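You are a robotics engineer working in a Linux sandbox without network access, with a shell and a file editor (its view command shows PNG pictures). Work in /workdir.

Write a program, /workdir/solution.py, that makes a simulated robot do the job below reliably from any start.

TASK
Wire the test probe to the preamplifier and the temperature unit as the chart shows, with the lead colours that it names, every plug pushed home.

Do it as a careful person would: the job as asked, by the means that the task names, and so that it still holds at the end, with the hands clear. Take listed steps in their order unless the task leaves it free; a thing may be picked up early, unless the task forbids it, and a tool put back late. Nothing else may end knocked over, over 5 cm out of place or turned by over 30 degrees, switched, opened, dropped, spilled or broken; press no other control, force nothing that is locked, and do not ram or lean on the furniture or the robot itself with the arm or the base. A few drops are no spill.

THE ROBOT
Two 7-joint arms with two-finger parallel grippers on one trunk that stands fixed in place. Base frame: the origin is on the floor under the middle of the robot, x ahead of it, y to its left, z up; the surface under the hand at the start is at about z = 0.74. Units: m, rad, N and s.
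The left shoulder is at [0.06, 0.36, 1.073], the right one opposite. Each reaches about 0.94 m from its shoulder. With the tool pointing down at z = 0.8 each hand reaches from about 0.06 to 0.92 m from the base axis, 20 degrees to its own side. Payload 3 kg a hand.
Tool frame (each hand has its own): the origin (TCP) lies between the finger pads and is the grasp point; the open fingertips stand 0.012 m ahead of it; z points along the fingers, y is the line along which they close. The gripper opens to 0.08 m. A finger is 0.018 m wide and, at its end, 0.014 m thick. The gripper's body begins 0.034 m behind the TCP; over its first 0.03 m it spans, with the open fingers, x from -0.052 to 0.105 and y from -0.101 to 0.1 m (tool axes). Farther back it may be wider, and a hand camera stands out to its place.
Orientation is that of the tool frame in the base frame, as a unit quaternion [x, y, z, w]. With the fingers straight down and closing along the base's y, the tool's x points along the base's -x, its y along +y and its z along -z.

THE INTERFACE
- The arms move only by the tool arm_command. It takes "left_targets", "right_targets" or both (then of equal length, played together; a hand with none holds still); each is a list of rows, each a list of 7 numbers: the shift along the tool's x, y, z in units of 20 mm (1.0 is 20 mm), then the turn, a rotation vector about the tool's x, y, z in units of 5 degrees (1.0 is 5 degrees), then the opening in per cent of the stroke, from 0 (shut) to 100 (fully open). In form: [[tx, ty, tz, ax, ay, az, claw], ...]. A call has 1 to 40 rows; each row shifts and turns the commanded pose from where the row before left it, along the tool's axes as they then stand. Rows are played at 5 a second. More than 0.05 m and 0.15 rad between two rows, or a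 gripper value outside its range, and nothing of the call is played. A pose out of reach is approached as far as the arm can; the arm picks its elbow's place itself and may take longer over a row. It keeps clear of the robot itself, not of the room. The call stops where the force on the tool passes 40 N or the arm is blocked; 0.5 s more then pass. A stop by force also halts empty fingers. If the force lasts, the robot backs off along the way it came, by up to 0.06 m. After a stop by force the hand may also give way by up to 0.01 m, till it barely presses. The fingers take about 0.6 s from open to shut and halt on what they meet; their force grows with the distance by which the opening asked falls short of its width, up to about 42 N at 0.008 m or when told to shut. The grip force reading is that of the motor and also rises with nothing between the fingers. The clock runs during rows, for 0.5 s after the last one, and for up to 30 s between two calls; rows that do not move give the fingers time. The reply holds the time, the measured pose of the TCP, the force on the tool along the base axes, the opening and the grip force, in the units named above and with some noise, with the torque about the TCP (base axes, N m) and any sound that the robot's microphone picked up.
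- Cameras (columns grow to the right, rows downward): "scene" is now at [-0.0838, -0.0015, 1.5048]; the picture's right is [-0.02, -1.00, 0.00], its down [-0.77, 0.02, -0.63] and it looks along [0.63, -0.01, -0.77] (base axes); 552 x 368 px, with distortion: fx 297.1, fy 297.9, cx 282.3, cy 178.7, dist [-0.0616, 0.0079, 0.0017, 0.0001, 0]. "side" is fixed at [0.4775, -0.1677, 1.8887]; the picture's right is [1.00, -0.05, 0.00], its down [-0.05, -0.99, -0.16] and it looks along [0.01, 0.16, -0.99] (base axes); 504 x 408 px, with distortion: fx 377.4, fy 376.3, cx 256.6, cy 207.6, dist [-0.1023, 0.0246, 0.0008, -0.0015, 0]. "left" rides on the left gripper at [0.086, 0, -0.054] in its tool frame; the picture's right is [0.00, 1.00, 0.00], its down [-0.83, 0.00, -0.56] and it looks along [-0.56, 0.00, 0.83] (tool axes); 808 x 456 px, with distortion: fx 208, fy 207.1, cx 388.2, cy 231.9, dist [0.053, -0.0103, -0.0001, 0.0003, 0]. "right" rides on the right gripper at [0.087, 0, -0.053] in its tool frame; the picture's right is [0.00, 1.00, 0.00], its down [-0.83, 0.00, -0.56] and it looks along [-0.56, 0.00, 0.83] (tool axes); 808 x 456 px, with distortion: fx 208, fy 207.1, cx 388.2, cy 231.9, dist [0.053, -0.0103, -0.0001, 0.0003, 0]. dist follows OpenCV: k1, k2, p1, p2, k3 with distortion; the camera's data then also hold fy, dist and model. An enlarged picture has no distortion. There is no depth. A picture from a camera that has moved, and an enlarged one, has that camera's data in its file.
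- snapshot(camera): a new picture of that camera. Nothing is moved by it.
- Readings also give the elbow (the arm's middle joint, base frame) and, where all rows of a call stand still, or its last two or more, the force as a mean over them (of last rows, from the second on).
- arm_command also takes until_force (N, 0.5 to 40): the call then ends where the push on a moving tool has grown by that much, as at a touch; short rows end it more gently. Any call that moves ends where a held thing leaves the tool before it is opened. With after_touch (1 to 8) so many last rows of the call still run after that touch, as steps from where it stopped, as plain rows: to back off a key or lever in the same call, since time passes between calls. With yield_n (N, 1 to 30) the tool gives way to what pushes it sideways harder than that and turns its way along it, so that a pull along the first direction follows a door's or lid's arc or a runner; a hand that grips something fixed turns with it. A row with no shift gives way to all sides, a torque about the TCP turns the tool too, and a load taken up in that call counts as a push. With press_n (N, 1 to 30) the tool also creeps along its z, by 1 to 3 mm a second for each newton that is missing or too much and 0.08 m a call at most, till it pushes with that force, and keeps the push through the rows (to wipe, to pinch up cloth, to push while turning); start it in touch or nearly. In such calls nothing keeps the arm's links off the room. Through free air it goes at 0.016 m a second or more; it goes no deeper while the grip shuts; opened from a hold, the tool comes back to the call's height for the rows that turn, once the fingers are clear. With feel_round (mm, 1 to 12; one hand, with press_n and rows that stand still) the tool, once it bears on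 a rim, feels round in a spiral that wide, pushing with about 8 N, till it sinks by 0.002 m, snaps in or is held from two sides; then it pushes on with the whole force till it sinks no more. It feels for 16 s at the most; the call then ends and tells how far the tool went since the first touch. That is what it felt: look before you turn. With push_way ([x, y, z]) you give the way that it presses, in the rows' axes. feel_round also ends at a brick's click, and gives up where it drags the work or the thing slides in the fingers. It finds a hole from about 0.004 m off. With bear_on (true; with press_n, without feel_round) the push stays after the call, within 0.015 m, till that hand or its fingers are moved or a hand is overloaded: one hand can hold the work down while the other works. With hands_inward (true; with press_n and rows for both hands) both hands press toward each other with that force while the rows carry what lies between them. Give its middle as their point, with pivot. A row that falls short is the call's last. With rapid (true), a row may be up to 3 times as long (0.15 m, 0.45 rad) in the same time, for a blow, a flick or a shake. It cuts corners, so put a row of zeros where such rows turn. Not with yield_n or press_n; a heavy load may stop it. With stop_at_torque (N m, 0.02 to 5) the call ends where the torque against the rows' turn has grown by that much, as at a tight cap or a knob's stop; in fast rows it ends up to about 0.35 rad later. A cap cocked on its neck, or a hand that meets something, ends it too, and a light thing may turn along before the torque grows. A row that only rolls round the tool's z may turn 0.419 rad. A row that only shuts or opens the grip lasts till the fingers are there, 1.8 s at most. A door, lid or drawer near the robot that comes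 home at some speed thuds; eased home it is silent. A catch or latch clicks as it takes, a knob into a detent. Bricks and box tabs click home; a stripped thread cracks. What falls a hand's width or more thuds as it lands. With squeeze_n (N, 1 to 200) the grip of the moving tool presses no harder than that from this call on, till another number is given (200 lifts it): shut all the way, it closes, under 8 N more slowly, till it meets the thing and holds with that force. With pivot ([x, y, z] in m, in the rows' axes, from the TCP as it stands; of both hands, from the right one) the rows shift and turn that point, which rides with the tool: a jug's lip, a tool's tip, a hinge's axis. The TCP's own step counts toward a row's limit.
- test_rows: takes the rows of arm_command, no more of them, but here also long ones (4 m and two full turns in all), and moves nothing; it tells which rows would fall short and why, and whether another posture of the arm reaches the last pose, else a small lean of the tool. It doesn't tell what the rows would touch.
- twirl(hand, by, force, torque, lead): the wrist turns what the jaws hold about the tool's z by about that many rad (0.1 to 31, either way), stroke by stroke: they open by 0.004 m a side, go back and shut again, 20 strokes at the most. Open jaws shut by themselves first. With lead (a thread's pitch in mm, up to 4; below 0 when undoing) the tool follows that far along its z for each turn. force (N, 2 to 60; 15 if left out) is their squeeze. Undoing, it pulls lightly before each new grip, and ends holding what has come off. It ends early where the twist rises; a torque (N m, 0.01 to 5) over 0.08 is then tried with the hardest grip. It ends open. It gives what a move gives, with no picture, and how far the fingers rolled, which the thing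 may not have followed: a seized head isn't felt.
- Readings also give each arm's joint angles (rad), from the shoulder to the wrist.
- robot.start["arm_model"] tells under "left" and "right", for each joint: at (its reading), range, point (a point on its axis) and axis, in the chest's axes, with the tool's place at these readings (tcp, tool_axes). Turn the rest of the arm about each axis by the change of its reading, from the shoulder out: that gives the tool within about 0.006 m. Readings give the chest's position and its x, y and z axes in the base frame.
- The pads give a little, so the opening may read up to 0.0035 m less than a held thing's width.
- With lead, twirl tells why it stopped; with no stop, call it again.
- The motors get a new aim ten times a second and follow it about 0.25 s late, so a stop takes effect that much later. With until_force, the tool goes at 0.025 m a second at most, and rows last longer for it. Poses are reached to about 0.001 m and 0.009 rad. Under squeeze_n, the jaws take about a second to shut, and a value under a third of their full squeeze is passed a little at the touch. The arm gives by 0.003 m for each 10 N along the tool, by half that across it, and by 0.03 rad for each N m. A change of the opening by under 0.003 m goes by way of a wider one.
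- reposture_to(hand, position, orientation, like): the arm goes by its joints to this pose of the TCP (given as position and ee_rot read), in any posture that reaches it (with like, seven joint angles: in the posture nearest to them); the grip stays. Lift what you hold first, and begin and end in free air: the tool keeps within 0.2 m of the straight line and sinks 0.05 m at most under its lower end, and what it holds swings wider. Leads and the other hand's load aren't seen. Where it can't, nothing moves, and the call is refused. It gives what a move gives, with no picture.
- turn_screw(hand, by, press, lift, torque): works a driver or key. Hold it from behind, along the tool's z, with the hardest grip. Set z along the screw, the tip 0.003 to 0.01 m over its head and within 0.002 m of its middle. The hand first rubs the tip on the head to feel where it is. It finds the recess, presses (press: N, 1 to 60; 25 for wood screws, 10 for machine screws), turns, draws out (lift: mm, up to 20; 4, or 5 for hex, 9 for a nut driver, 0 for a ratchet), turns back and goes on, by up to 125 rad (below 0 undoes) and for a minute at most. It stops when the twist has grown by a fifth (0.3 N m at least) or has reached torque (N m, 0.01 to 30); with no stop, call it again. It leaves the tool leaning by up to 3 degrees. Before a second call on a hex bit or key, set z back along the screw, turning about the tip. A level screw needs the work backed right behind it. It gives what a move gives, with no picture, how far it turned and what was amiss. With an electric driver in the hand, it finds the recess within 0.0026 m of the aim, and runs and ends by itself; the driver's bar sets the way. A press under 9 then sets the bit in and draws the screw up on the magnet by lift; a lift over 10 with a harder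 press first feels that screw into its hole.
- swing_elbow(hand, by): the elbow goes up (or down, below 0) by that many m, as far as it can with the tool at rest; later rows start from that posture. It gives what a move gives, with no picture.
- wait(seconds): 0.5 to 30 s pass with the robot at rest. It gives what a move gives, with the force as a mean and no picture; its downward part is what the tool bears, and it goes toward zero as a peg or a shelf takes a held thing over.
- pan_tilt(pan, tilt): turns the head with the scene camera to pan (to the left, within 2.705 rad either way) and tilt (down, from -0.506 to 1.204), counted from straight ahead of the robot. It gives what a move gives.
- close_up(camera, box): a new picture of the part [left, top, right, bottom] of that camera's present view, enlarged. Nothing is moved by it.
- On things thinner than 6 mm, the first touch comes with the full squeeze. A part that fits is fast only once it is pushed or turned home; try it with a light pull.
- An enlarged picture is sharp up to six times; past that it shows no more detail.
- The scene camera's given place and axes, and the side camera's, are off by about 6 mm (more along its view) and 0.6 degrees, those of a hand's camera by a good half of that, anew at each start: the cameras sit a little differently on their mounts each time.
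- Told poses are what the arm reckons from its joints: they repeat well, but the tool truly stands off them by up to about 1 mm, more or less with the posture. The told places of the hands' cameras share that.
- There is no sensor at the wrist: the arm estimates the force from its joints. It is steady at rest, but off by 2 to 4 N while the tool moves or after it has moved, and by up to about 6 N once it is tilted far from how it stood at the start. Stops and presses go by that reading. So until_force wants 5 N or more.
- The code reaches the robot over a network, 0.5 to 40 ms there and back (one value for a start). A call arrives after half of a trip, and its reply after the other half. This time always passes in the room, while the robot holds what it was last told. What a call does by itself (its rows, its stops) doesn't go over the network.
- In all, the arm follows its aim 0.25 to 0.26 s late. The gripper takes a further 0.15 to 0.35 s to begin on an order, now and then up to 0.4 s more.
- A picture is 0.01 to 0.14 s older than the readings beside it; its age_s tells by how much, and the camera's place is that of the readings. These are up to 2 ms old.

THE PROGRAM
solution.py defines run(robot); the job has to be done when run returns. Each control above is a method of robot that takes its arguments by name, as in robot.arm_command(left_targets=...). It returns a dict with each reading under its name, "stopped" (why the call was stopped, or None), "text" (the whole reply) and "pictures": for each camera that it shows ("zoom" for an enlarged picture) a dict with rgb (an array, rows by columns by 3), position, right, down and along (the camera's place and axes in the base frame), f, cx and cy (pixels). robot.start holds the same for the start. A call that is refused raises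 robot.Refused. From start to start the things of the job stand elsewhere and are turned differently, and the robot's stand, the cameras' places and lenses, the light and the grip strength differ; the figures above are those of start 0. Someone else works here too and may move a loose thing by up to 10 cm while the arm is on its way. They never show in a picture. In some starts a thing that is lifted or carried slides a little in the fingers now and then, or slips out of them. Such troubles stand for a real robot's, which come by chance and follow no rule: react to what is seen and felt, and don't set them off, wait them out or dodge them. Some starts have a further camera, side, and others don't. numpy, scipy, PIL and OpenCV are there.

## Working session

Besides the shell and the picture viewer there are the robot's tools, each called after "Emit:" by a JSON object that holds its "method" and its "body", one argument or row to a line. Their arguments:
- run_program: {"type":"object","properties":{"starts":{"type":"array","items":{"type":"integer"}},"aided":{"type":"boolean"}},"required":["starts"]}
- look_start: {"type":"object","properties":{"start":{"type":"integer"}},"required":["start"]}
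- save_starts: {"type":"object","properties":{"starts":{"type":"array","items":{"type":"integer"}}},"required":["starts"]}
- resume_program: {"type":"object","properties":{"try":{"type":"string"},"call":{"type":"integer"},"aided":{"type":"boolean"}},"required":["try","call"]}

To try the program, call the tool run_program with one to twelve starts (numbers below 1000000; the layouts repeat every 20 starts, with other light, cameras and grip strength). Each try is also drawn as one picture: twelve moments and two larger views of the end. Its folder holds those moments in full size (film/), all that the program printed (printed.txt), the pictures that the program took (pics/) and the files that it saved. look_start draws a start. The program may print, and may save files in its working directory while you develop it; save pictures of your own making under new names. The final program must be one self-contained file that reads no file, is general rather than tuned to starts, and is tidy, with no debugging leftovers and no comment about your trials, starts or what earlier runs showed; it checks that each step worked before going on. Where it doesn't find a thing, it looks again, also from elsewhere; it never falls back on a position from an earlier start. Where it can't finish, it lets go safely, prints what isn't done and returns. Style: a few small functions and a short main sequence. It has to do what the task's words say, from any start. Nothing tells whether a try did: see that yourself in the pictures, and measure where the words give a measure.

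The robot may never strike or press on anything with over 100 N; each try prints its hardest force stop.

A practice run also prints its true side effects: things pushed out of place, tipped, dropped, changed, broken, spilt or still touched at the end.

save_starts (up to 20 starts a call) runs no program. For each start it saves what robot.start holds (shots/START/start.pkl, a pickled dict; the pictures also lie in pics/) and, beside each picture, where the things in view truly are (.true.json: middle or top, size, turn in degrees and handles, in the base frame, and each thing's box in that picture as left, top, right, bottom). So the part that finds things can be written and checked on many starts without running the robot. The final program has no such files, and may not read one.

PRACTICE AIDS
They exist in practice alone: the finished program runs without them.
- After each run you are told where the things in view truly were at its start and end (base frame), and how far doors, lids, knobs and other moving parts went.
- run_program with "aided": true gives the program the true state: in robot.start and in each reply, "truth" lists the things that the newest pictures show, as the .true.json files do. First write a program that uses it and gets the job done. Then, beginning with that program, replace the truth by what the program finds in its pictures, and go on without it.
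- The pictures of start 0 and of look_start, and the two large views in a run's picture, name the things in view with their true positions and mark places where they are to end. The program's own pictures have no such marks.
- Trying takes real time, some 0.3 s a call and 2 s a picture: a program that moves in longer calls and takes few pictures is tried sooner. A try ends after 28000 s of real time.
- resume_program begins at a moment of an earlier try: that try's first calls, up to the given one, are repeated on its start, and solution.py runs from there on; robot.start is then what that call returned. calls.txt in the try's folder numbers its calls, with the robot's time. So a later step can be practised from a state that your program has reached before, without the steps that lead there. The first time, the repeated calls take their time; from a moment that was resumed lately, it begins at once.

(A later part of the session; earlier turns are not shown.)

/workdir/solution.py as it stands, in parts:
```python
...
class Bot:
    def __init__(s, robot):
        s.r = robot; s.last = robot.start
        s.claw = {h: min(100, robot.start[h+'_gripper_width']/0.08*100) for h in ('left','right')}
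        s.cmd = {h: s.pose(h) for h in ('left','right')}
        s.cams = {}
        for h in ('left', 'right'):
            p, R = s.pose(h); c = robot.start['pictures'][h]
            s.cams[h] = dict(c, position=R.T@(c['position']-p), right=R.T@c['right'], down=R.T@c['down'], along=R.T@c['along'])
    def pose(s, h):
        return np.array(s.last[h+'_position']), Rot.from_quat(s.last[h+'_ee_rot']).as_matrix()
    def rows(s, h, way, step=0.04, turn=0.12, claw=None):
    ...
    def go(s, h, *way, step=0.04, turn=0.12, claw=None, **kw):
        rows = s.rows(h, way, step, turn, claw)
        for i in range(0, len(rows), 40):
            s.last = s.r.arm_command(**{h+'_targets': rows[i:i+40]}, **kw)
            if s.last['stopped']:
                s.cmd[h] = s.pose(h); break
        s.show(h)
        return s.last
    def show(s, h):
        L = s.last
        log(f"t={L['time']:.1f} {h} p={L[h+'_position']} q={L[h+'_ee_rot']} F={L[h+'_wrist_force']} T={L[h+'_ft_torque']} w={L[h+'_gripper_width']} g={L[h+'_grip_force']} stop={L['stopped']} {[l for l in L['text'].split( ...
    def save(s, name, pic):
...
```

```bash
cd /workdir; cat > src/a_core.py <<'E'
"""Wire the test probe to the preamplifier and the temperature unit as the chart shows.

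Poses are 4x4 matrices. A hand's pose has x ahead, y to the left and z up when its fingers point
down; a plug's has x along its pin; a socket's and a box's have x pointing into the front face.
Lengths are in metres and angles in degrees.
"""
from dataclasses import dataclass
from itertools import product

import cv2
import numpy as np
from numpy.linalg import inv, norm
from scipy.optimize import least_squares, linear_sum_assignment
from scipy.spatial.transform import Rotation

TABLE = 0.74
SOCKET_Z = TABLE + 0.045
BOX_TOP = TABLE + 0.107
BOX_DEPTH = 0.15
BOX_WIDTH = {4: 0.22, 2: 0.16}            # by the number of sockets
SOCKET_PITCH = {4: 0.05, 2: 0.07}
LABEL_Z, TITLE_Z = 0.0235, 0.049          # above the sockets
HUES = {"red": 0, "yellow": 48, "green": 135, "blue": 222}
TILE, TILE_RES = 0.022, 0.0004            # size and grain of the pieces by which a face is matched


class Snag(Exception):
    """A step did not work out."""


# ---------------------------------------------------------------- geometry

def frame(x=0.0, y=0.0, z=0.0, yaw=0.0, pitch=0.0, roll=0.0):
    """A pose, or a stack of poses if given arrays. Pitch raises the x axis."""
    x, y, z, yaw, pitch, roll = np.broadcast_arrays(x, y, z, yaw, pitch, roll)
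    pose = np.zeros(x.shape + (4, 4))
    pose[..., :3, :3] = Rotation.from_euler("ZYX", np.stack([yaw, -pitch, roll], -1), degrees=True).as_matrix()
    pose[..., 3] = np.stack([x, y, z, np.ones(x.shape)], -1)
    return pose


def place(pose, points):
    """Points given in a pose's own axes, in the outer frame."""
    return np.atleast_2d(points) @ np.swapaxes(pose[..., :3, :3], -1, -2) + pose[..., None, :3, 3]


def spot(pose):
    return pose[:3, 3]


def heading(pose):
    return np.degrees(np.arctan2(pose[1, 0], pose[0, 0]))


def lattice(xs, ys, zs):
    return np.array(list(product(xs, ys, zs)), float)


def between(start, end, step, turn):
    """Evenly spaced poses after start up to end, at most step metres and turn radians apart."""
    swing = Rotation.from_matrix(start[:3, :3].T @ end[:3, :3]).as_rotvec()
    count = int(np.ceil(max(norm(spot(end) - spot(start)) / step, norm(swing) / turn, 1)))
    shares = np.arange(1, count + 1)[:, None] / count
    poses = frame(*(spot(start) + shares * (spot(end) - spot(start))).T)
    poses[:, :3, :3] = start[:3, :3] @ Rotation.from_rotvec(shares * swing).as_matrix()
    return list(poses)


def search(score, spread, rounds=14, count=240):
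    """Cross-entropy search round zero: the best parameters found, and their score."""
    random = np.random.default_rng(0)
    best, scatter = np.zeros(len(spread)), np.diag(np.square(spread))
    for _ in range(rounds):
        trials = random.multivariate_normal(best, scatter, count)
        steps = trials[np.argsort(-score(trials))[:count // 8]] - best
        best, scatter = best + steps.mean(0), steps.T @ steps / len(steps)
    return best, score(best[None])[0]


# ---------------------------------------------------------------- cameras and hands

def camera_pose(picture):
    pose = frame(*picture["position"])
    pose[:3, :3] = np.transpose([picture["right"], picture["down"], picture["along"]])
    return pose


class View:
    """A picture and the pose of the camera that took it."""

    def __init__(self, picture, pose):
        self.rgb = np.asarray(picture["rgb"], np.float32)
        self.grey = self.rgb.mean(2)
        self.pose = pose
        self.lens = np.array([[picture["f"], 0, picture["cx"]], [0, picture["f"], picture["cy"]], [0, 0, 1]])

    def pixels(self, points):
        rays = (points - spot(self.pose)) @ self.pose[:3, :3] @ self.lens.T
        return rays[..., :2] / np.maximum(rays[..., 2:], 1e-3)

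    def sample(self, image, points):
        return cv2.remap(image, self.pixels(points).astype(np.float32), None, cv2.INTER_LINEAR,
                         borderMode=cv2.BORDER_REPLICATE)

    def flat(self, image, pose, width, height, res):
        """The image redrawn on the y-z plane of a pose, as seen along its x axis."""
        size = 2 * round(width / res / 2) + 1, 2 * round(height / res / 2) + 1
        corner = place(pose, [0, size[0] // 2 * res, size[1] // 2 * res])[0]
        sheet = np.transpose([-res * pose[:3, 1], -res * pose[:3, 2], corner - spot(self.pose)])
        return cv2.warpPerspective(image, self.lens @ self.pose[:3, :3].T @ sheet, size,
                                   flags=cv2.INTER_LINEAR | cv2.WARP_INVERSE_MAP)


def close_up(robot, camera, pose, points):
    """An enlarged, undistorted picture that covers the points, for a camera standing at pose."""
    wide = robot.start["pictures"][camera]
    size = np.array(wide["rgb"].shape[1::-1])
    pixels = np.clip(View(wide, pose).pixels(points), 0, size)
    half = np.maximum(np.ptp(pixels, axis=0) / 2, size / 12)
    middle = np.clip((pixels.min(0) + pixels.max(0)) / 2, half, size - half)
    box = [int(round(edge)) for edge in (*(middle - half), *(middle + half))]
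    return robot.close_up(camera=camera, box=box)["pictures"]["zoom"]


class Hand:
    """One arm with its gripper and camera."""
    FLIP = np.array([-1.0, 1.0, -1.0])    # between a hand's axes and the tool's

    def __init__(self, robot, side):
        self.robot, self.side = robot, side
        self.outward = 1 if side == "left" else -1
        self.sounds = []
        self.note(robot.start)
        self.goal, self.opening = self.pose, 0.08
        self.mount = inv(self.pose) @ camera_pose(robot.start["pictures"][side])

    def note(self, reply):
        self.pose = frame(*reply[self.side + "_position"])
        self.pose[:3, :3] = Rotation.from_quat(reply[self.side + "_ee_rot"]).as_matrix() * self.FLIP
        self.force = np.array(reply[self.side + "_wrist_force"])
        self.width = reply[self.side + "_gripper_width"]
        self.sounds.append(str(reply.get("heard", "")))

    def rows(self, poses):
        rows = []
        for start, end in zip([self.goal, *poses], poses):
            step = inv(start) @ end
            turn = Rotation.from_matrix(step[:3, :3]).as_rotvec(degrees=True)
            rows.append([*(spot(step) * self.FLIP / 0.02), *(turn * self.FLIP / 5), self.opening / 0.0008])
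        return {self.side + "_targets": np.round(rows, 6).tolist()}

    def play(self, poses, **options):
        """One row for each pose. Tells why the arm stopped early, or None."""
        for first in range(0, len(poses), 40):
            reply = self.robot.arm_command(**self.rows(poses[first:first + 40]), **options)
            self.note(reply)
            self.goal = self.pose if reply["stopped"] else poses[first:first + 40][-1]
            #D log_reply(self, reply)
            if reply["stopped"]:
                return reply["stopped"]
        return None

    def go(self, *stations, step=0.04, **options):
        """Move straight from station to station, and check that the hand arrived."""
        poses = [self.goal]
        for station in stations:
            poses += between(poses[-1], station, step, 0.13)
        stopped = self.play(poses[1:], **options)
        if stopped or norm(spot(self.pose) - spot(self.goal)) > 0.01:
            self.goal = self.pose
            raise Snag(f"the {self.side} arm did not arrive ({stopped or 'out of reach'})")

    def set_fingers(self, opening):
        self.opening = opening
        self.play([self.goal] * 3)

    def reaches(self, *stations):
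        return not any("fall short" in key for key in self.robot.test_rows(**self.rows(stations)))

    def look(self, points):
        pose = self.pose @ self.mount
        return View(close_up(self.robot, self.side, pose, points), pose)


def pad_edges(width):
    """Points on the outline of the dark finger pads as the hand's camera sees it, and the ways outward."""
    points, ways = [], []
    for side, share in product((-1, 1), np.linspace(0, 1, 8)):
        across = side * (width / 2 + 0.003 + 0.004 * share)
        points += [(-0.009, side * (width / 2 + 0.0089), 0.005 - 0.012 * share), (-0.009, across, -0.0094),
                   (-0.009, across - side * 0.001, 0.0142)]
        ways += [(0, side, 0), (0, 0, -1), (0, 0, 1)]
    return np.array(points), np.array(ways)


def calibrate(hand):
    """Find how the camera really sits, from where it sees the finger pads against the table."""
    hand.opening = 0.04
    hand.go(frame(0.34, 0.28 * hand.outward, 1.1, pitch=-25))
    view = hand.look(place(hand.pose, lattice([-0.009], [-0.045, 0.045], [-0.026, 0.03])))
    points, ways = pad_edges(hand.width)
    light = np.sqrt(np.minimum(cv2.GaussianBlur(view.grey, (0, 0), 1.5), np.median(view.grey)))

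    def shifts(trials):
        return hand.mount @ frame(*trials.T) @ inv(hand.mount)

    def contrast(trials):
        seen = hand.pose @ inv(shifts(trials))
        return sum(view.sample(light, place(seen, points + gap * ways))
                   - view.sample(light, place(seen, points - gap * ways)) for gap in (0.0003, 0.001, 0.003)).mean(1)

    best, score = search(contrast, [0.003, 0.003, 0.004, 0.3], rounds=20)
    #D log('calibrate', hand.side, best * [1000, 1000, 1000, 1], score)
    if score < 4:
        raise Snag(f"the {hand.side} camera does not show the finger pads")
    hand.mount = hand.mount @ frame(*best)

E
cat > src/b_boxes.py <<'E'

# ---------------------------------------------------------------- boxes and sockets

@dataclass(eq=False)
class Box:
    pose: np.ndarray                      # the middle of the row of sockets
    count: int
    face: np.ndarray = None               # picture of the front, from just under the sockets to its top

    @property
    def offsets(self):
        return SOCKET_PITCH[self.count] * ((self.count - 1) / 2 - np.arange(self.count))

    def corners(self, margin):
        half = BOX_WIDTH[self.count] / 2 + margin
        return place(self.pose, lattice([0], [-half, half], [-0.015 - margin, 0.06 + margin]))

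    def cut(self, y, z, width, height):
        column, row = self.face.shape[1] // 2 - round(y / TILE_RES), self.face.shape[0] // 2 - round((z - LABEL_Z) / TILE_RES)
        across, up = round(width / TILE_RES / 2), round(height / TILE_RES / 2)
        return self.face[row - up:row + up + 1, column - across:column + across + 1]


def radii(res):
    steps = np.arange(-round(TILE / res / 2), round(TILE / res / 2) + 1) * res
    return np.hypot(*np.meshgrid(steps, steps))


def socket_tile(res):
    """What a socket looks like: a dark hole in a light ring with a dark outline."""
    shade = np.select([radii(res) < 0.0034, radii(res) < 0.0093], [0, 1], 0.3)
    return cv2.GaussianBlur(shade.astype(np.float32), (0, 0), 0.0006 / res)


def match_tile(image, tile, res):
    """Likeness of the tile's round middle to each place in the image."""
    mask = (radii(res) < 0.0102).astype(np.float32)
    likeness = cv2.matchTemplate(image - image.mean(), tile - tile.mean(), cv2.TM_CCOEFF_NORMED, mask=mask)
    return np.where(np.abs(likeness) <= 1, likeness, 0)


def find_sockets(view, res=0.0008):
    """Floor-plan places at which the view shows a socket, as (likeness, x, y)."""
    found, tile = [], socket_tile(res)
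    grey = cv2.GaussianBlur(view.grey, (0, 0), 0.7)
    for yaw, reach in product((-25, 0, 25), np.arange(0.12, 0.62, 0.002)):
        pose = frame(*spot(view.pose)[:2], SOCKET_Z, yaw) @ frame(reach)
        likeness = match_tile(view.flat(grey, pose, 0.7, TILE, res), tile, res)[0]
        for column in np.flatnonzero(likeness > 0.7):
            found.append((likeness[column], *place(pose, [0, (len(likeness) // 2 - column) * res, 0])[0, :2]))
    return found


def group_sockets(found):
    """Boxes, from left to right, wherever sockets stand in an evenly spaced row."""
    sockets, boxes = [], []
    for _, *point in sorted(found, reverse=True):
        if all(norm(point - other) > 0.03 for other in sockets):
            sockets.append(np.array(point))
    for count in sorted(SOCKET_PITCH, reverse=True):
        for left, right in product(sockets, sockets):
            across = left - right
            row = np.linspace(left, right, count)
            if (across[1] > 0.6 * norm(across) and abs(norm(across) / (count - 1) / SOCKET_PITCH[count] - 1) < 0.1
                    and all(norm(sockets - point, axis=1).min() < 0.008 for point in row)
                    and all(norm(row.mean(0) - spot(box.pose)[:2]) > 0.16 for box in boxes)):
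                boxes.append(Box(frame(*row.mean(0), SOCKET_Z, np.degrees(np.arctan2(-across[0], across[1]))), count))
    return sorted(boxes, key=lambda box: -box.pose[1, 3])


def align(view, pose, tiles, least):
    """The pose at which a face with these tiles (y, z, picture) is seen, or None if too few of them fit."""
    for reach in (0.012, 0.003):
        points, seen = [], []
        for y, z, tile in tiles:
            patch = view.flat(view.grey, pose @ frame(0, y, z), TILE + 2 * reach, TILE + 2 * reach, TILE_RES)
            likeness = match_tile(patch, tile, TILE_RES)
            _, best, _, peak = cv2.minMaxLoc(likeness)
            if best > 0.7:
                points.append((0, y, z))
                seen.append((0, *((y, z) + (len(likeness) // 2 - np.array(peak)) * TILE_RES)))
        if len(points) < least:
            return None
        seen = view.pixels(place(pose, seen))
        millimetre = view.lens[0, 0] / norm(spot(pose) - spot(view.pose)) / 1000

        def misses(change):
            moved = pose @ frame(*change)
            return np.append((view.pixels(place(moved, points)) - seen) / millimetre, (moved[2, 3] - SOCKET_Z) * 200)

        fit = least_squares(misses, np.zeros(4), loss="soft_l1", f_scale=0.3, x_scale=[1, 1, 1, 1000])
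        pose = pose @ frame(*fit.x)
    #D log('align', len(tiles), len(points), np.sum(norm(fit.fun[:-1].reshape(-1, 2), axis=1) < 1), 'rms', fit.fun[:-1].std(), pp(pose))
    return pose if np.sum(norm(fit.fun[:-1].reshape(-1, 2), axis=1) < 1) >= least else None


def nearer_hand(hands, pose):
    return hands[int(pose[1, 3] < 0)]


def park(hand):
    hand.go(frame(0.33, 0.44 * hand.outward, 1.08, pitch=10))


def study_face(hand, box):
    """Look at a box from the front, to learn its exact pose and keep a picture of its face."""
    hand.opening = 0.08
    hand.go(box.pose @ frame(-0.11, 0, 0.095, pitch=40))
    view = hand.look(box.corners(0.02))
    pose = align(view, box.pose, [(y, 0, socket_tile(TILE_RES)) for y in box.offsets], box.count)
    if pose is None:
        return False
    box.pose = pose
    box.face = view.flat(view.grey, pose @ frame(z=LABEL_Z), BOX_WIDTH[box.count], 0.076, TILE_RES)
    #D save_image('face', box.face)
    return True


def find_boxes(hands):
    """The three boxes, looked for from one place after another."""
    boxes = []
    for x, y in ((0.40, 0.17), (0.46, 0.28), (0.44, 0.05), (0.36, 0.36)):
        found = []
        for hand in hands:
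            hand.opening = 0.08
            hand.go(frame(x, y * hand.outward, 0.94, pitch=28))
            found += find_sockets(hand.look(lattice([x + 0.14, x + 0.45], hand.pose[1, 3] + [-0.3, 0.3], [0.76, 0.81])))
            park(hand)
        for box in group_sockets(found):
            #D log('group', box.count, pp(box.pose))
            if all(norm(spot(box.pose) - spot(other.pose)) > 0.15 for other in boxes):
                hand = nearer_hand(hands, box.pose)
                if study_face(hand, box):
                    boxes.append(box)
                park(hand)
        if len(boxes) == 3:
            return sorted(boxes, key=lambda box: -box.pose[1, 3])
    raise Snag("the three boxes were not found")

E
cat > dev/tail.py <<'E'

# ======================== development only
import pickle as _pickle, traceback as _tb, time as _time
np.set_printoptions(precision=4, suppress=True, linewidth=200)
DEV = dict(log=None, n=0, truth={}, calls=0, dir='.')
def log(*a):
    a = [round(float(x), 4) if isinstance(x, (float, np.floating)) else x for x in a]
    print(f"[{DEV['calls']}]", *a, file=DEV['log'], flush=True)
def pp(pose):
    y, p, r = Rotation.from_matrix(pose[:3, :3]).as_euler('ZYX', degrees=True)
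    return f"({pose[0,3]:.4f} {pose[1,3]:.4f} {pose[2,3]:.4f} y{y:.1f} p{-p:.1f} r{r:.1f})"
def log_reply(hand, r):
    extra = ' '.join(f'{k}={r[k]}' for k in r if k not in DEV['keys'] and k != 'truth')
    log(f"   t={r['time']:.1f} {hand.side[0]} {pp(hand.pose)} err={np.round((spot(hand.pose)-spot(hand.goal))*1000,1)} F={np.round(hand.force,1)} w={hand.width} {r['stopped'] or ''} {extra}")
def save_image(name, im):
    im = np.clip(im, 0, 255).astype(np.uint8)
    DEV['n'] += 1
    cv2.imwrite(f"{DEV['dir']}/d{DEV['calls']:03d}_{name}.jpg", im[..., ::-1] if im.ndim == 3 else im)
def true_pose(t):
    return frame(*t['centre'], t['yaw'] + 90, 0)
class Recorder:
    def __init__(s, robot):
        s._r = robot; s.start = robot.start; s.Refused = robot.Refused
        s._f = open('rec.pkl', 'wb'); s._put('start', {}, robot.start)
    def _put(s, name, kw, r):
        r = dict(r); r['pictures'] = {c: dict(p, rgb=cv2.imencode('.png', p['rgb'])[1]) for c, p in r.get('pictures', {}).items()}
        _pickle.dump((name, kw, r), s._f); s._f.flush()
    def __getattr__(s, name):
        def call(**kw):
            DEV['calls'] += 1
            r = getattr(s._r, name)(**kw); s._put(name, kw, r)
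            if 'truth' in r: DEV['truth'] = r['truth']
            return r
        return call
_run = run
def run(robot):
    DEV['keys'] = set(robot.start); DEV['calls'] = 0
    if not getattr(robot, 'replay', False):
        DEV['log'] = open('log.txt', 'w'); robot = Recorder(robot)
    t0 = _time.process_time()
    try: _run(robot)
    except Exception:
        log(_tb.format_exc()); print(_tb.format_exc()[-600:])
    log('cpu', _time.process_time() - t0)
E
cat > dev/build.py <<'E'
import sys, re, glob
# build.py [final] [files...]
args = sys.argv[1:]
final = 'final' in args
files = [a for a in args if a.endswith('.py')] or sorted(glob.glob('src/*.py'))
src = ''.join(open(f).read() for f in files)
if final:
    src = ''.join(l for l in src.splitlines(True) if not l.lstrip().startswith('#D')).rstrip() + '\n'
else:
    src = re.sub(r'^(\s*)#D ', r'\1', src, flags=re.M) + open('dev/tail.py').read()
open('solution.py', 'w').write(src)
print(len(src.splitlines()), 'lines')
E
cat > dev/rp.py <<'E'
import sys, pickle, os, glob, json, cv2, numpy as np
sys.path.insert(0, '/workdir')
def records(path):
    f = open(path + '/rec.pkl', 'rb')
    while True:
        try: yield pickle.load(f)
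        except EOFError: return
def dec(r):
    return dict(r, pictures={c: dict(p, rgb=cv2.imdecode(p['rgb'], 1)) for c, p in r['pictures'].items()})
class End(BaseException): pass
class Replay:
    replay = True
    class Refused(Exception): pass
    def __init__(s, path, S, until=10**9):
        s.rec = list(records(path)); s.start = dec(s.rec[0][2]); s.i = 0; s.S = S; s.until = until
    def __getattr__(s, name):
        def call(**kw):
            s.i += 1
            if s.i >= min(len(s.rec), s.until + 1) or s.rec[s.i][0] != name: raise End(f'at {s.i}: {name} vs {s.rec[s.i][0] if s.i < len(s.rec) else None}')
            s.S.DEV['calls'] = s.i
            r = dec(s.rec[s.i][2])
            if 'truth' in r: s.S.DEV['truth'] = r['truth']
            return r
        return call
def replay(path, until=10**9, out=None):
    import solution as S
    os.makedirs('/workdir/v/rp', exist_ok=True)
    S.DEV.update(log=out or sys.stdout, dir='/workdir/v/rp')
    try: S.run(Replay(path, S, until))
    except End as e: print('END', e, file=S.DEV['log'])
if __name__ == '__main__':
    for f in glob.glob('/workdir/v/rp/*'): os.remove(f)
    replay(sys.argv[1], int(sys.argv[2]) if len(sys.argv) > 2 else 10**9)
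E
cat > dev/x1.py <<'E'

def keep(name, view):
    _pickle.dump((cv2.imencode('.png', view.rgb.astype(np.uint8))[1], view.pose, view.lens, DEV['truth']), open(f"{DEV['dir']}/{name}.view", 'wb'))

def run(robot):
    hands = [Hand(robot, 'left'), Hand(robot, 'right')]
    for hand in hands:
        hand.go(frame(0.36, hand.pose[1, 3], 1.12))
    for hand in hands:
        calibrate(hand)
        park(hand)
    boxes = find_boxes(hands)
    _pickle.dump([(b.pose, b.count, b.face) for b in boxes], open(DEV['dir'] + '/boxes.pkl', 'wb'))
    for b in boxes: log('BOX', b.count, pp(b.pose))
    box = boxes[0]
    sheet = frame(box.pose[0, 3] + 0.27, box.pose[1, 3], 0.94)
    area = place(sheet, lattice([0], [-0.3, 0.3], [-0.15, 0.15]))
    pic = close_up(robot, 'scene', camera_pose(robot.start['pictures']['scene']), area)
    keep('chart_scene', View(pic, camera_pose(pic)))
    hand = hands[0]
    hand.go(frame(box.pose[0, 3] - 0.06, box.pose[1, 3], 1.1, pitch=45))
    keep('chart_hand', hand.look(area))
    mid = np.mean([spot(b.pose) for b in boxes], 0)
    front = min(b.pose[0, 3] for b in boxes)
    for hand in hands:
        y = mid[1] + 0.21 * hand.outward
        hand.go(frame(front - 0.14, y, 1.0, pitch=-8))
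        keep('over_' + hand.side, hand.look(lattice([front - 0.33, front + 0.06], [y - 0.3, y + 0.3], [TABLE])))
    print('ok')
E
python3 dev/build.py src/a_core.py src/b_boxes.py dev/x1.py
python3 - <<'E'
import sys; sys.path.insert(0,'/workdir'); sys.path.insert(0,'/workdir/dev')
import solution as S, pickle, numpy as np, time
from solution import *
S.DEV['log']=sys.stdout
cal=pickle.load(open('dev/cal.pkl','rb'))
for (st,h),e in cal.items():
    pic,L=pickle.load(open(f'runs/004_start{st}/{h}_f1.pkl','rb'))
    class R: start=dict(L,pictures={h:pic})
    hand=Hand(R,h); hand.go=lambda *a:None; hand.look=lambda p: View(pic,hand.pose@hand.mount)
    t=time.time(); m0=hand.mount.copy(); calibrate(hand); 
    true=frame(*e[:3]); true[:3,:3]=Rotation.from_rotvec(e[3:]).as_matrix()
    nom=m0.copy(); nom[:3,3]=[-0.0866,0,0.0537]
    for P in ([0,0,0],[0.04,0,-0.02],[0.09,0,-0.1]):
        q=place(inv(nom@true),P); print('   ',(place(hand.mount,q)[0]-P)*1000,end='')
    print(np.degrees(e[3:]),time.time()-t)
E
```

```text
429 lines
[0] calibrate left [ 2.5338 -4.9456  3.9062 -0.1248] 11.7308
    [-2.8236  0.6705  1.3028]    [-2.7684  0.9865  1.4161]    [-2.5454  1.6242  1.5585][ 0.1619 -0.392   0.0032] 0.10314512252807617
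[0] calibrate right [-0.9107 -1.5229 -4.2376 -0.1707] 14.2528
    [ 0.7166 -1.0578 -1.3524]    [ 0.7583 -0.8744 -1.268 ]    [ 0.9254 -0.3548 -1.1615][ 0.1209 -0.3126 -0.2482] 0.09608221054077148
[0] calibrate left [5.4134 1.031  2.1715 0.244 ] 12.8314
    [ 0.6891 -0.6331 -0.9862]    [ 0.6732 -0.8009 -1.0172]    [ 0.6101 -1.1813 -1.0557][-0.0445  0.2322  0.2181] 0.09334754943847656
[0] calibrate right [2.6359 3.7428 0.3661 0.1522] 13.1098
    [ 0.8093 -0.5968 -1.235 ]    [ 0.886  -1.0166 -1.0765]    [ 1.1977 -1.7424 -0.8775][ 0.2266  0.4513 -0.1418] 0.09266829490661621
[0] calibrate left [-4.2075 -1.9824 -0.5518 -0.0922] 12.9143
    [ 0.7602 -0.3793 -0.5989]    [ 0.6568 -0.4647 -0.8043]    [ 0.2445 -0.8454 -1.0597][-0.2946  0.2238  0.0864] 0.09929895401000977
[0] calibrate right [-1.8446  1.769  -0.38   -0.045 ] 11.4121
    [ 0.7254 -0.5835 -1.0709]    [ 0.6645 -0.4223 -1.1915]    [ 0.4223 -0.1876 -1.342 ][-0.1729 -0.1488  0.1122] 0.09203839302062988
[0] calibrate left [0.9287 2.1181 5.7287 0.2818] 11.8475
    [ 0.4551 -0.2093 -0.9932]    [ 0.4069 -0.3345 -1.0888]    [ 0.2148 -0.6141 -1.208 ][-0.1367  0.1713  0.2589] 0.08713841438293457
[0] calibrate right [ 0.6706  2.1264  0.517  -0.2225] 14.9455
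    [ 1.6329 -0.6535 -0.8429]    [ 1.4494 -0.446  -1.2048]    [ 0.7205 -0.0262 -1.6547][-0.5197 -0.259  -0.1404] 0.09869217872619629
```

```bash
cd /workdir; cat > dev/t1.py <<'E'
import sys; sys.path.insert(0,'/workdir'); sys.path.insert(0,'/workdir/dev')
import solution as S, pickle, numpy as np, time
from solution import *
S.DEV['log']=sys.stdout
cal=pickle.load(open('dev/cal.pkl','rb'))
ims=[]
for (st,h),e in list(cal.items())[:4]:
    pic,L=pickle.load(open(f'runs/004_start{st}/{h}_f1.pkl','rb'))
    class R: start=dict(L,pictures={h:pic})
    hand=Hand(R,h); hand.go=lambda *a:None; hand.look=lambda p: View(pic,hand.pose@hand.mount)
    m0=hand.mount.copy(); calibrate(hand); print(hand.width)
    true=frame(*e[:3]); true[:3,:3]=Rotation.from_rotvec(e[3:]).as_matrix()
    nom=m0.copy(); nom[:3,3]=[-0.0866,0,0.0537]
    im=cv2.resize(((pic['rgb']/255.)**0.7*255).astype(np.uint8),None,fx=2,fy=2,interpolation=cv2.INTER_CUBIC)
    for m,c in ((hand.mount,(255,0,0)),(nom@true,(0,255,0))):
        for u,v in View(pic,m).pixels(pad_edges(hand.width)[0]): cv2.circle(im,(int(u*2+.5),int(v*2+.5)),2,c,-1)
    ims.append(im[100:680,200:1400])
cv2.imwrite('v/m.png',np.vstack([np.hstack(ims[:2]),np.hstack(ims[2:])])[...,::-1])
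E
python3 dev/t1.py
```

```text
[0] calibrate left [ 2.5338 -4.9456  3.9062 -0.1248] 11.7308
0.0401
[0] calibrate right [-0.9107 -1.5229 -4.2376 -0.1707] 14.2528
0.0401
[0] calibrate left [5.4134 1.031  2.1715 0.244 ] 12.8314
0.0399
[0] calibrate right [2.6359 3.7428 0.3661 0.1522] 13.1098
0.0399
```

View /workdir/v/m.png

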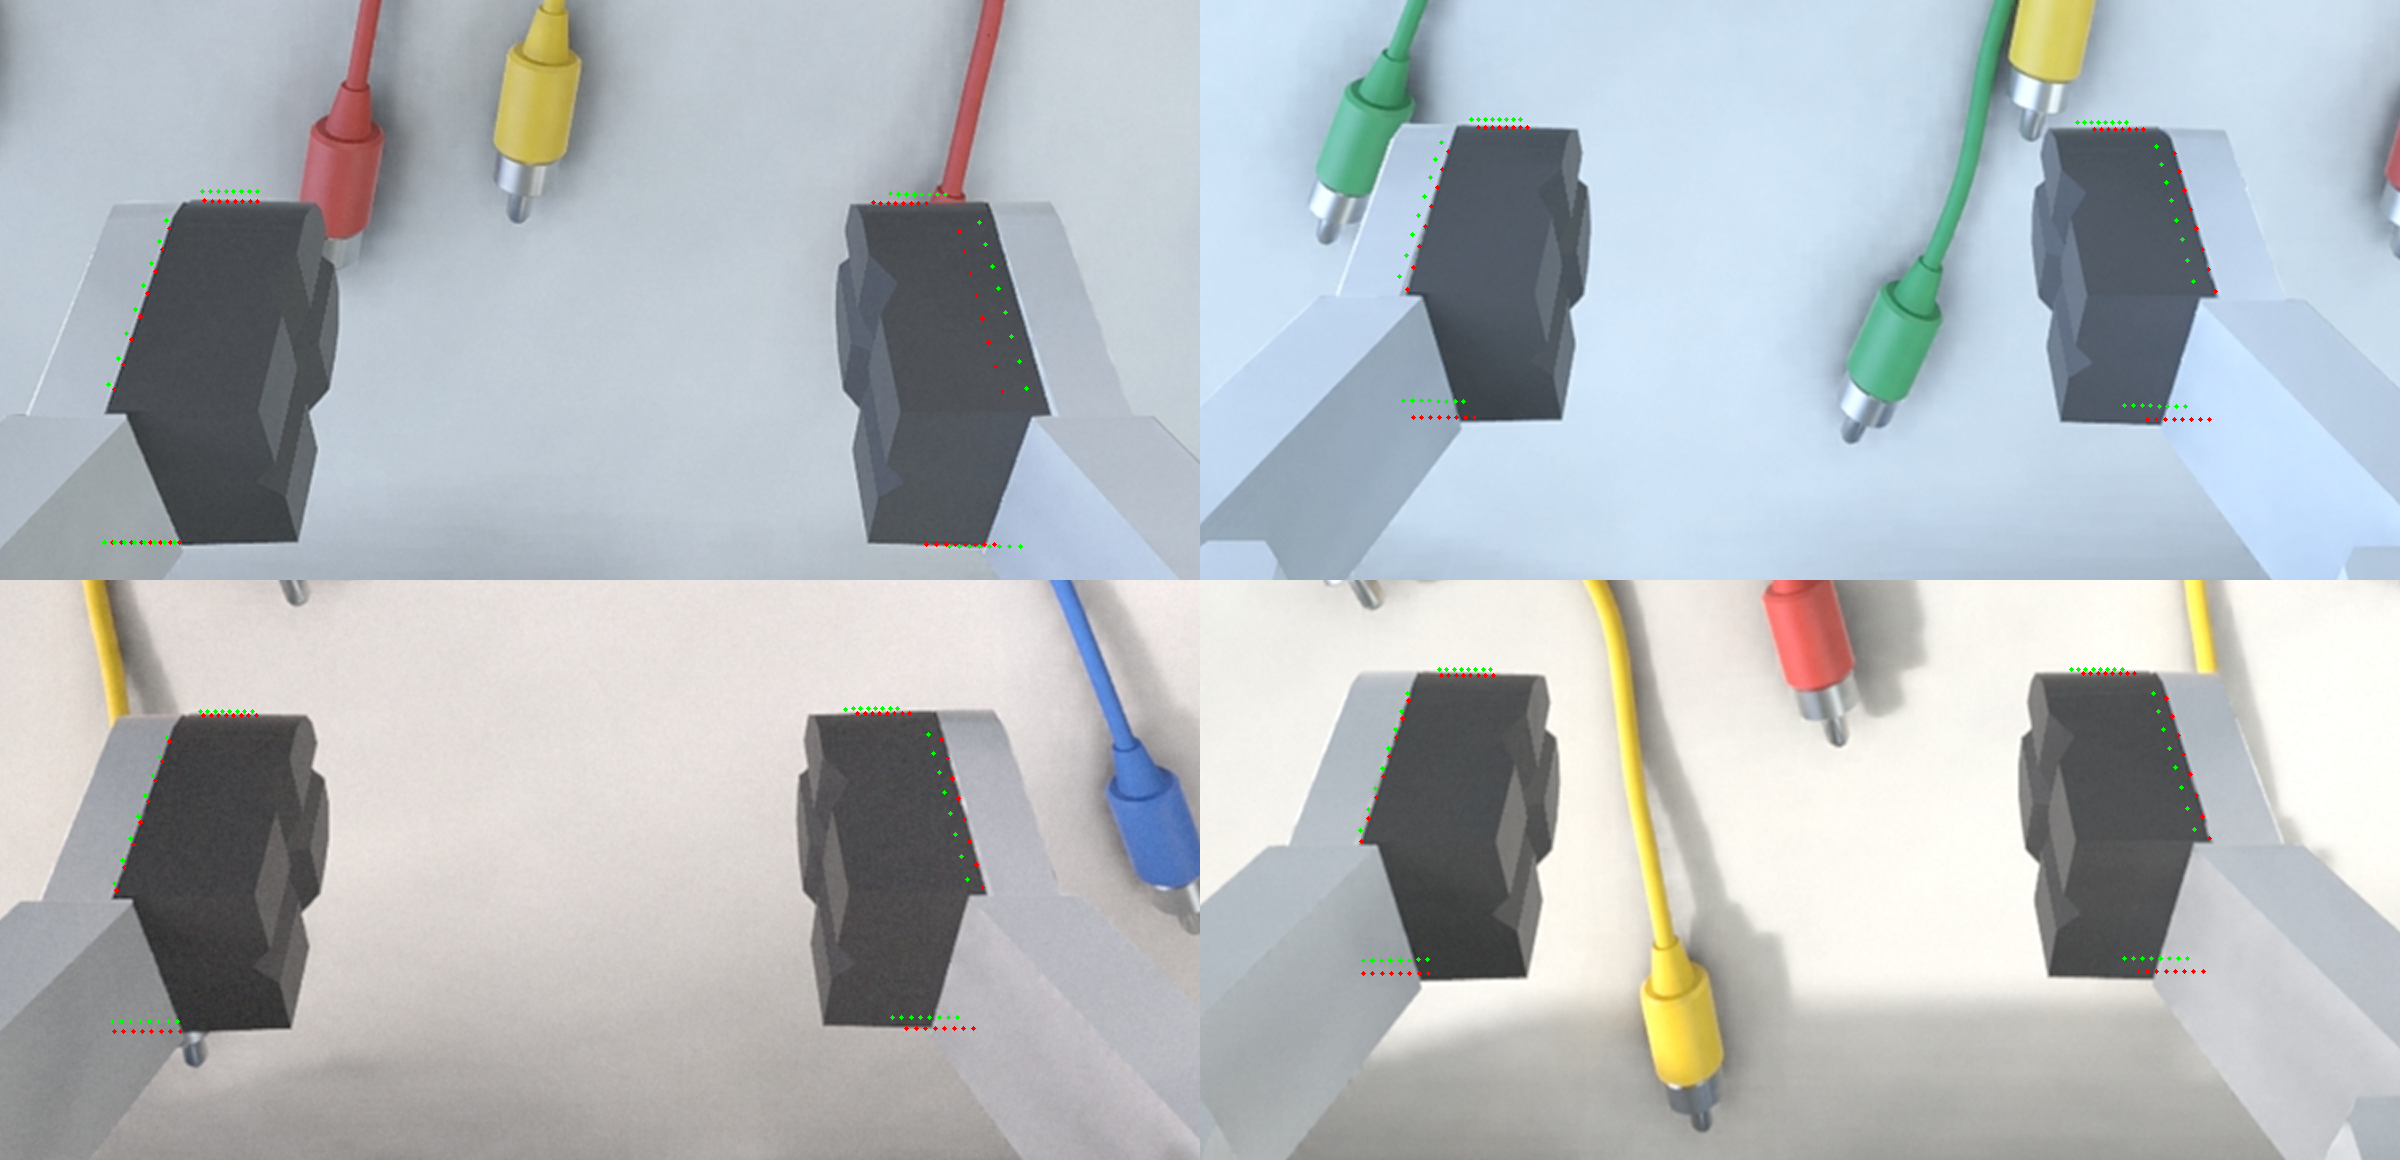

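```bash
cd /workdir; python3 - <<'E'
import re
s=open('src/a_core.py').read()
s=s.replace("""        points += [(-0.009, side * (width / 2 + 0.0089), 0.005 - 0.012 * share), (-0.009, across, -0.0094),
                   (-0.009, across - side * 0.001, 0.0142)]""","""        points += [(-0.009, side * (width / 2 + 0.0091), 0.005 - 0.012 * share), (-0.009, across, -0.0092),
                   (0.009, across, 0.0058)]""")
s=s.replace("for gap in (0.0003, 0.001, 0.003)).mean(1)","for gap in (0.0003, 0.001, 0.002, 0.004)).mean(1)")
s=s.replace("search(contrast, [0.003, 0.003, 0.004, 0.3], rounds=20)","search(contrast, [0.004, 0.004, 0.005, 0.3], rounds=20, count=1200)")
open('src/a_core.py','w').write(s)
s=open('dev/x1.py').read()
s=s.replace("    print('ok')","""    _pickle.dump([robot.snapshot(camera='left')['pictures']['left']] + [robot.close_up(camera='left', box=b)['pictures']['zoom'] for b in ([248,55,528,213],[0,0,808,456],[300,100,435,176],[500,20,700,220])], open(DEV['dir']+'/zz.pkl','wb'))
    print('ok')""")
open('dev/x1.py','w').write(s)
E
python3 dev/build.py src/a_core.py src/b_boxes.py dev/x1.py; sed -i 's/\[:4\]:/[:8]:/' dev/t1.py; sed -i 's/; print(hand.width)//' dev/t1.py; cat >> dev/t1.py <<'E'
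E
python3 - <<'E'
import sys; sys.path.insert(0,'/workdir'); sys.path.insert(0,'/workdir/dev')
import solution as S, pickle, numpy as np, time
from solution import *
S.DEV['log']=sys.stdout
cal=pickle.load(open('dev/cal.pkl','rb'))
for (st,h),e in cal.items():
  for k in (0,1,2):
    pic,L=pickle.load(open(f'runs/004_start{st}/{h}_f{k}.pkl','rb'))
    class R: start=dict(L,pictures={h:pic})
    hand=Hand(R,h); hand.go=lambda *a:None; hand.look=lambda p: View(pic,hand.pose@hand.mount)
    t=time.time(); m0=hand.mount.copy(); S.DEV['log']=open('/dev/null','w'); calibrate(hand); 
    true=frame(*e[:3]); true[:3,:3]=Rotation.from_rotvec(e[3:]).as_matrix()
    nom=m0.copy(); nom[:3,3]=[-0.0866,0,0.0537]
    for P in ([0,0,0],):
        q=place(inv(nom@true),P); print('   ',((place(hand.mount,q)[0]-P)*1000).round(2),end='')
  print(np.degrees(e[3:]).round(2),time.time()-t)
E
```

```text
430 lines
    [ 0.12 -0.85 -0.58]    [ 0.18 -0.67 -0.61]    [ 0.26 -0.68 -0.66][ 0.16 -0.39  0.  ] 0.42257022857666016
    [ 0.06 -1.09 -0.2 ]    [ 0.01 -1.07 -0.22]    [-0.31 -0.96  0.01][ 0.12 -0.31 -0.25] 0.43401432037353516
    [ 0.   -0.48  0.06]    [-0.04 -0.63  0.01]    [-1.08 -0.26  0.67][-0.04  0.23  0.22] 0.44146037101745605
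    [-0.01 -0.48  0.3 ]    [-0.01 -0.55  0.31]    [-1.05 -0.85  0.88][ 0.23  0.45 -0.14] 0.42053842544555664
    [ 0.16 -0.38  0.21]    [ 0.12 -0.38  0.31]    [-0.29 -0.17  0.52][-0.29  0.22  0.09] 0.43978261947631836
    [ 0.04 -0.68  0.19]    [-0.07 -0.62  0.27]    [-0.7  -0.2   0.62][-0.17 -0.15  0.11] 0.4234287738800049
    [-0.46 -0.12  0.02]    [-0.14 -0.18 -0.16]    [-0.08 -0.18 -0.2 ][-0.14  0.17  0.26] 0.42510437965393066
    [ 0.62 -0.72  0.4 ]    [ 0.96 -0.65  0.27]    [ 0.97 -0.65  0.3 ][-0.52 -0.26 -0.14] 0.42001819610595703
```

Emit:
{"method": "run_program", "body": {
  "starts": [0,15],
  "aided": true
}}

```text
start 0: the program ran to its end; ended at 63 s after 35 calls; force stops 0; side effects: none; picture: runs/008_start0/film.png
truly, at the start (base frame, m): blue lead middle [0.381, 0.192, 0.743]; blue plug middle [0.485, 0.294, 0.748], turned -73.0 degrees; blue plug middle [0.525, 0.168, 0.748], turned -73.0 degrees; red lead middle [0.399, 0.036, 0.743]; red plug middle [0.539, 0.076, 0.748], turned -101.0 degrees; red plug middle [0.513, -0.054, 0.748], turned -102.0 degrees; yellow lead middle [0.362, -0.055, 0.744]; yellow plug middle [0.497, -0.01, 0.748], turned -100.0 degrees; yellow plug middle [0.484, -0.141, 0.748], turned -99.0 degrees; green lead middle [0.413, -0.199, 0.743]; green plug middle [0.562, -0.177, 0.748], turned -113.0 degrees; green plug middle [0.511, -0.298, 0.748], turned -113.0 degrees; preamplifier middle [0.699, 0.181, 0.793], turned -82.0 degrees; temperature unit middle [0.724, -0.322, 0.793], turned -105.0 degrees; test probe middle [0.707, -0.088, 0.88], turned -85.0 degrees; wiring chart middle [0.899, 0.19, 0.903], turned -90.0 degrees
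truly, at the end (base frame, m): blue lead middle [0.381, 0.192, 0.743]; blue plug middle [0.485, 0.294, 0.748], turned -73.0 degrees; blue plug middle [0.525, 0.168, 0.748], turned -73.0 degrees; red lead middle [0.399, 0.036, 0.743]; red plug middle [0.539, 0.076, 0.748], turned -101.0 degrees; red plug middle [0.513, -0.054, 0.748], turned -102.0 degrees; yellow lead middle [0.362, -0.055, 0.744]; yellow plug middle [0.497, -0.01, 0.748], turned -100.0 degrees; yellow plug middle [0.484, -0.141, 0.748], turned -99.0 degrees; green lead middle [0.413, -0.199, 0.743]; green plug middle [0.562, -0.177, 0.748], turned -113.0 degrees; green plug middle [0.511, -0.298, 0.748], turned -113.0 degrees; preamplifier middle [0.699, 0.181, 0.793], turned -82.0 degrees; temperature unit middle [0.724, -0.322, 0.793], turned -105.0 degrees; test probe middle [0.707, -0.088, 0.88], turned -85.0 degrees; wiring chart middle [0.899, 0.19, 0.903], turned -90.0 degrees
-0.2) err=[ 0.   1.1 -0.1] F=[-0.5 -0.1  0.2] w=0.0799  left joints allow a turn about the tool's z of=[4.189, -3.316]
[0]    t=24.6 r (0.3999 -0.1689 0.9400 y-0.3 p28.0 r0.1) err=[-0.1  1.1  0. ] F=[1.5 0.3 1. ] w=0.0799  right joints allow a turn about the tool's z of=[0.524, -5.236]
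[0]    t=33.1 r (0.3289 -0.4392 1.0793 y-0.0 p10.1 r0.2) err=[-1.1  0.8 -0.7] F=[1.5 1.9 0.3] w=0.0799  right joints allow a turn about the tool's z of=[3.316, -4.189]
[0] group 4 (0.6228 0.1732 0.7850 y9.6 p-0.0 r0.0)
[0]    t=38.4 l (0.5144 0.1545 0.8806 y9.6 p39.9 r0.0) err=[ 0.1 -0.3  0.6] F=[ 0.2  1.6 -1. ] w=0.0799  left joints allow a turn about the tool's z of=[3.316, -3.84]
[0] align 4 4 4 rms 0.0696 (0.6248 0.1711 0.7847 y8.9 p-0.0 r0.0)
[0]    t=41.1 l (0.3303 0.4393 1.0804 y-0.1 p10.1 r0.1) err=[ 0.3 -0.7  0.4] F=[ 0.  -0.9 -1.3] w=0.0799  left joints allow a turn about the tool's z of=[4.189, -3.316]
[0] group 4 (0.6362 -0.0924 0.7850 y5.3 p-0.0 r0.0)
[0]    t=46.6 r (0.5268 -0.1028 0.8815 y4.9 p40.0 r0.1) err=[ 0.1 -0.2  1.5] F=[ 1.   0.9 -0.7] w=0.0799  right joints allow a turn about the tool's z of=[4.014, -3.142]
[0] align 4 4 4 rms 0.0805 (0.6368 -0.0936 0.7854 y5.2 p-0.0 r0.0)
[0]    t=49.4 r (0.3295 -0.4393 1.0801 y0.1 p10.4 r0.5) err=[-0.5  0.7  0.1] F=[1.1 2.6 0.6] w=0.0799  right joints allow a turn about the tool's z of=[3.316, -4.189]
[0] group 2 (0.6506 -0.3006 0.7850 y-14.4 p-0.0 r0.0)
[0]    t=52.5 r (0.5444 -0.2730 0.8800 y-14.6 p40.1 r0.1) err=[0.3 0.2 0. ] F=[0.2 0.2 0.2] w=0.0799  right joints allow a turn about the tool's z of=[4.014, -3.142]
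[0] align 2 2 2 rms 0.009 (0.6516 -0.3023 0.7853 y-14.4 p-0.0 r0.0)
[0]    t=55.6 r (0.3308 -0.4397 1.0800 y-0.1 p10.0 r0.1) err=[0.8 0.3 0. ] F=[ 0.5  0.1 -0.6] w=0.0799  right joints allow a turn about the tool's z of=[3.316, -4.189]
[0] BOX 4 (0.6248 0.1711 0.7847 y8.9 p-0.0 r0.0)
[0] BOX 4 (0.6368 -0.0936 0.7854 y5.2 p-0.0 r0.0)
[0] BOX 2 (0.6516 -0.3023 0.7853 y-14.4 p-0.0 r0.0)
[0]    t=58.2 l (0.5649 0.1703 1.1005 y-0.2 p44.9 r0.2) err=[ 0.1 -0.8  0.5] F=[-0.9  1.2 -0.3] w=0.0799  left joints allow a turn about the tool's z of=[4.712, -2.443]
[0]    t=60.3 l (0.4857 0.1350 1.0010 y-0.2 p-8.3 r-0.1) err=[ 0.9 -0.1  1. ] F=[ 0.1 -0.1  0.7] w=0.0799  left joints allow a turn about the tool's z of=[4.014, -2.443]
[0]    t=62.8 r (0.4848 -0.2858 1.0002 y-0.2 p-7.9 r0.1) err=[-0.  -0.9  0.2] F=[ 1.1  0.7 -0.5] w=0.0799  right joints allow a turn about the tool's z of=[2.793, -3.665]
ok
[0] cpu 13.9892

start 15: the program ran to its end; ended at 35 s after 17 calls; force stops 0; side effects: none; picture: runs/008_start15/film.png
truly, at the start (base frame, m): blue lead middle [0.311, 0.163, 0.743]; blue plug middle [0.452, 0.199, 0.748], turned -102.0 degrees; blue plug middle [0.424, 0.071, 0.748], turned -102.0 degrees; red lead middle [0.366, -0.012, 0.743]; red plug middle [0.497, 0.051, 0.748], turned -91.0 degrees; red plug middle [0.495, -0.081, 0.748], turned -91.0 degrees; yellow lead middle [0.344, -0.228, 0.743]; yellow plug middle [0.468, -0.151, 0.748], turned -85.0 degrees; yellow plug middle [0.479, -0.283, 0.748], turned -85.0 degrees; green lead middle [0.318, -0.478, 0.743]; green plug middle [0.391, -0.352, 0.748], turned -57.0 degrees; green plug middle [0.463, -0.463, 0.748], turned -57.0 degrees; temperature unit middle [0.673, -0.383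, 0.793], turned -125.0 degrees; test probe middle [0.643, -0.141, 0.88], turned -86.0 degrees
truly, at the end (base frame, m): blue lead middle [0.311, 0.163, 0.743]; blue plug middle [0.452, 0.199, 0.748], turned -102.0 degrees; blue plug middle [0.424, 0.071, 0.748], turned -102.0 degrees; red lead middle [0.366, -0.012, 0.743]; red plug middle [0.497, 0.051, 0.748], turned -91.0 degrees; red plug middle [0.495, -0.081, 0.748], turned -91.0 degrees; yellow lead middle [0.344, -0.228, 0.743]; yellow plug middle [0.468, -0.151, 0.748], turned -85.0 degrees; yellow plug middle [0.479, -0.283, 0.748], turned -85.0 degrees; green lead middle [0.318, -0.478, 0.743]; green plug middle [0.391, -0.352, 0.748], turned -57.0 degrees; green plug middle [0.463, -0.463, 0.748], turned -57.0 degrees; preamplifier middle [0.64, 0.104, 0.793], turned -92.0 degrees; wiring chart middle [0.834, 0.152, 0.903], turned -90.0 degrees; test probe middle [0.643, -0.141, 0.88], turned -86.0 degrees
   t=11.1 l (0.3996 0.1690 0.9400 y0.3 p28.1 r-0.2) err=[-0.4 -1.   0. ] F=[-0.1 -0.5 -1.1] w=0.0801  left joints allow a turn about the tool's z of=[5.236, -0.524]
[0]    t=19.5 l (0.3297 0.4396 1.0801 y0.3 p9.9 r-0.3) err=[-0.3 -0.4  0.1] F=[-0.8 -0.7 -2.2] w=0.0801  left joints allow a turn about the tool's z of=[4.189, -3.316]
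[0]    t=21.9 r (0.4002 -0.1698 0.9402 y-0.0 p28.1 r-0.3) err=[0.2 0.2 0.2] F=[-0.3  0.   0.9] w=0.0801  right joints allow a turn about the tool's z of=[0.524, -5.236]
[0]    t=30.6 r (0.3296 -0.4392 1.0798 y-0.1 p10.3 r0.2) err=[-0.4  0.8 -0.2] F=[-0.3  1.7  0.8] w=0.0801  right joints allow a turn about the tool's z of=[3.316, -4.189]
[0] group 4 (0.5642 0.1057 0.7850 y-1.2 p-0.0 r0.0)
[0]    t=34.0 l (0.4539 0.1074 0.8793 y-1.2 p40.1 r0.2) err=[-0.3 -0.6 -0.7] F=[ 1.2 -2.3 -2. ] w=0.0801  left joints allow a turn about the tool's z of=[5.934, 0.0]
[0] align 4 4 4 rms 0.0011 (0.5647 0.1061 0.7851 y-1.6 p-0.0 r0.0)
[0]    t=35.4 l (0.4194 0.2006 0.9360 y-0.7 p31.7 r-0.4) err=[  89.4 -239.4 -144. ] F=[ 1.5 -1.7 -1.3] w=0.0801  left hand out of reach, approached as far as the arm can=row 4 (row 4: the arm would meet the robot's body; short by 0.034 m and 0.052 rad) left joints allow a turn about the tool's z of=[5.236, 0.0]
[0] Traceback (most recent call last):
  File "solution.py", line 427, in run
    try: _run(robot)
         ~~~~^^^^^^^
  File "solution.py", line 368, in run
    boxes = find_boxes(hands)
  File "solution.py", line 352, in find_boxes
    park(hand)
    ~~~~^^^^^^
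  File "solution.py", line 319, in park
    hand.go(frame(0.33, 0.44 * hand.outward, 1.08, pitch=10))
    ~~~~~~~^^^^^^^^^^^^^^^^^^^^^^^^^^^^^^^^^^^^^^^^^^^^^^^^^^
  File "solution.py", line 171, in go
    raise Snag(f"the {self.side} arm did not arrive ({stopped or 'out of reach'})")
<run_path>.Snag: the left arm did not arrive (out of reach)

ck (most recent call last):
  File "solution.py", line 427, in run
    try: _run(robot)
         ~~~~^^^^^^^
  File "solution.py", line 368, in run
    boxes = find_boxes(hands)
  File "solution.py", line 352, in find_boxes
    park(hand)
    ~~~~^^^^^^
  File "solution.py", line 319, in park
    hand.go(frame(0.33, 0.44 * hand.outward, 1.08, pitch=10))
    ~~~~~~~^^^^^^^^^^^^^^^^^^^^^^^^^^^^^^^^^^^^^^^^^^^^^^^^^^
  File "solution.py", line 171, in go
    raise Snag(f"the {self.side} arm did not arrive ({stopped or 'out of reach'})")
<run_path>.Snag: the left arm did not arrive (out of reach)

[0] cpu 13.4296
```

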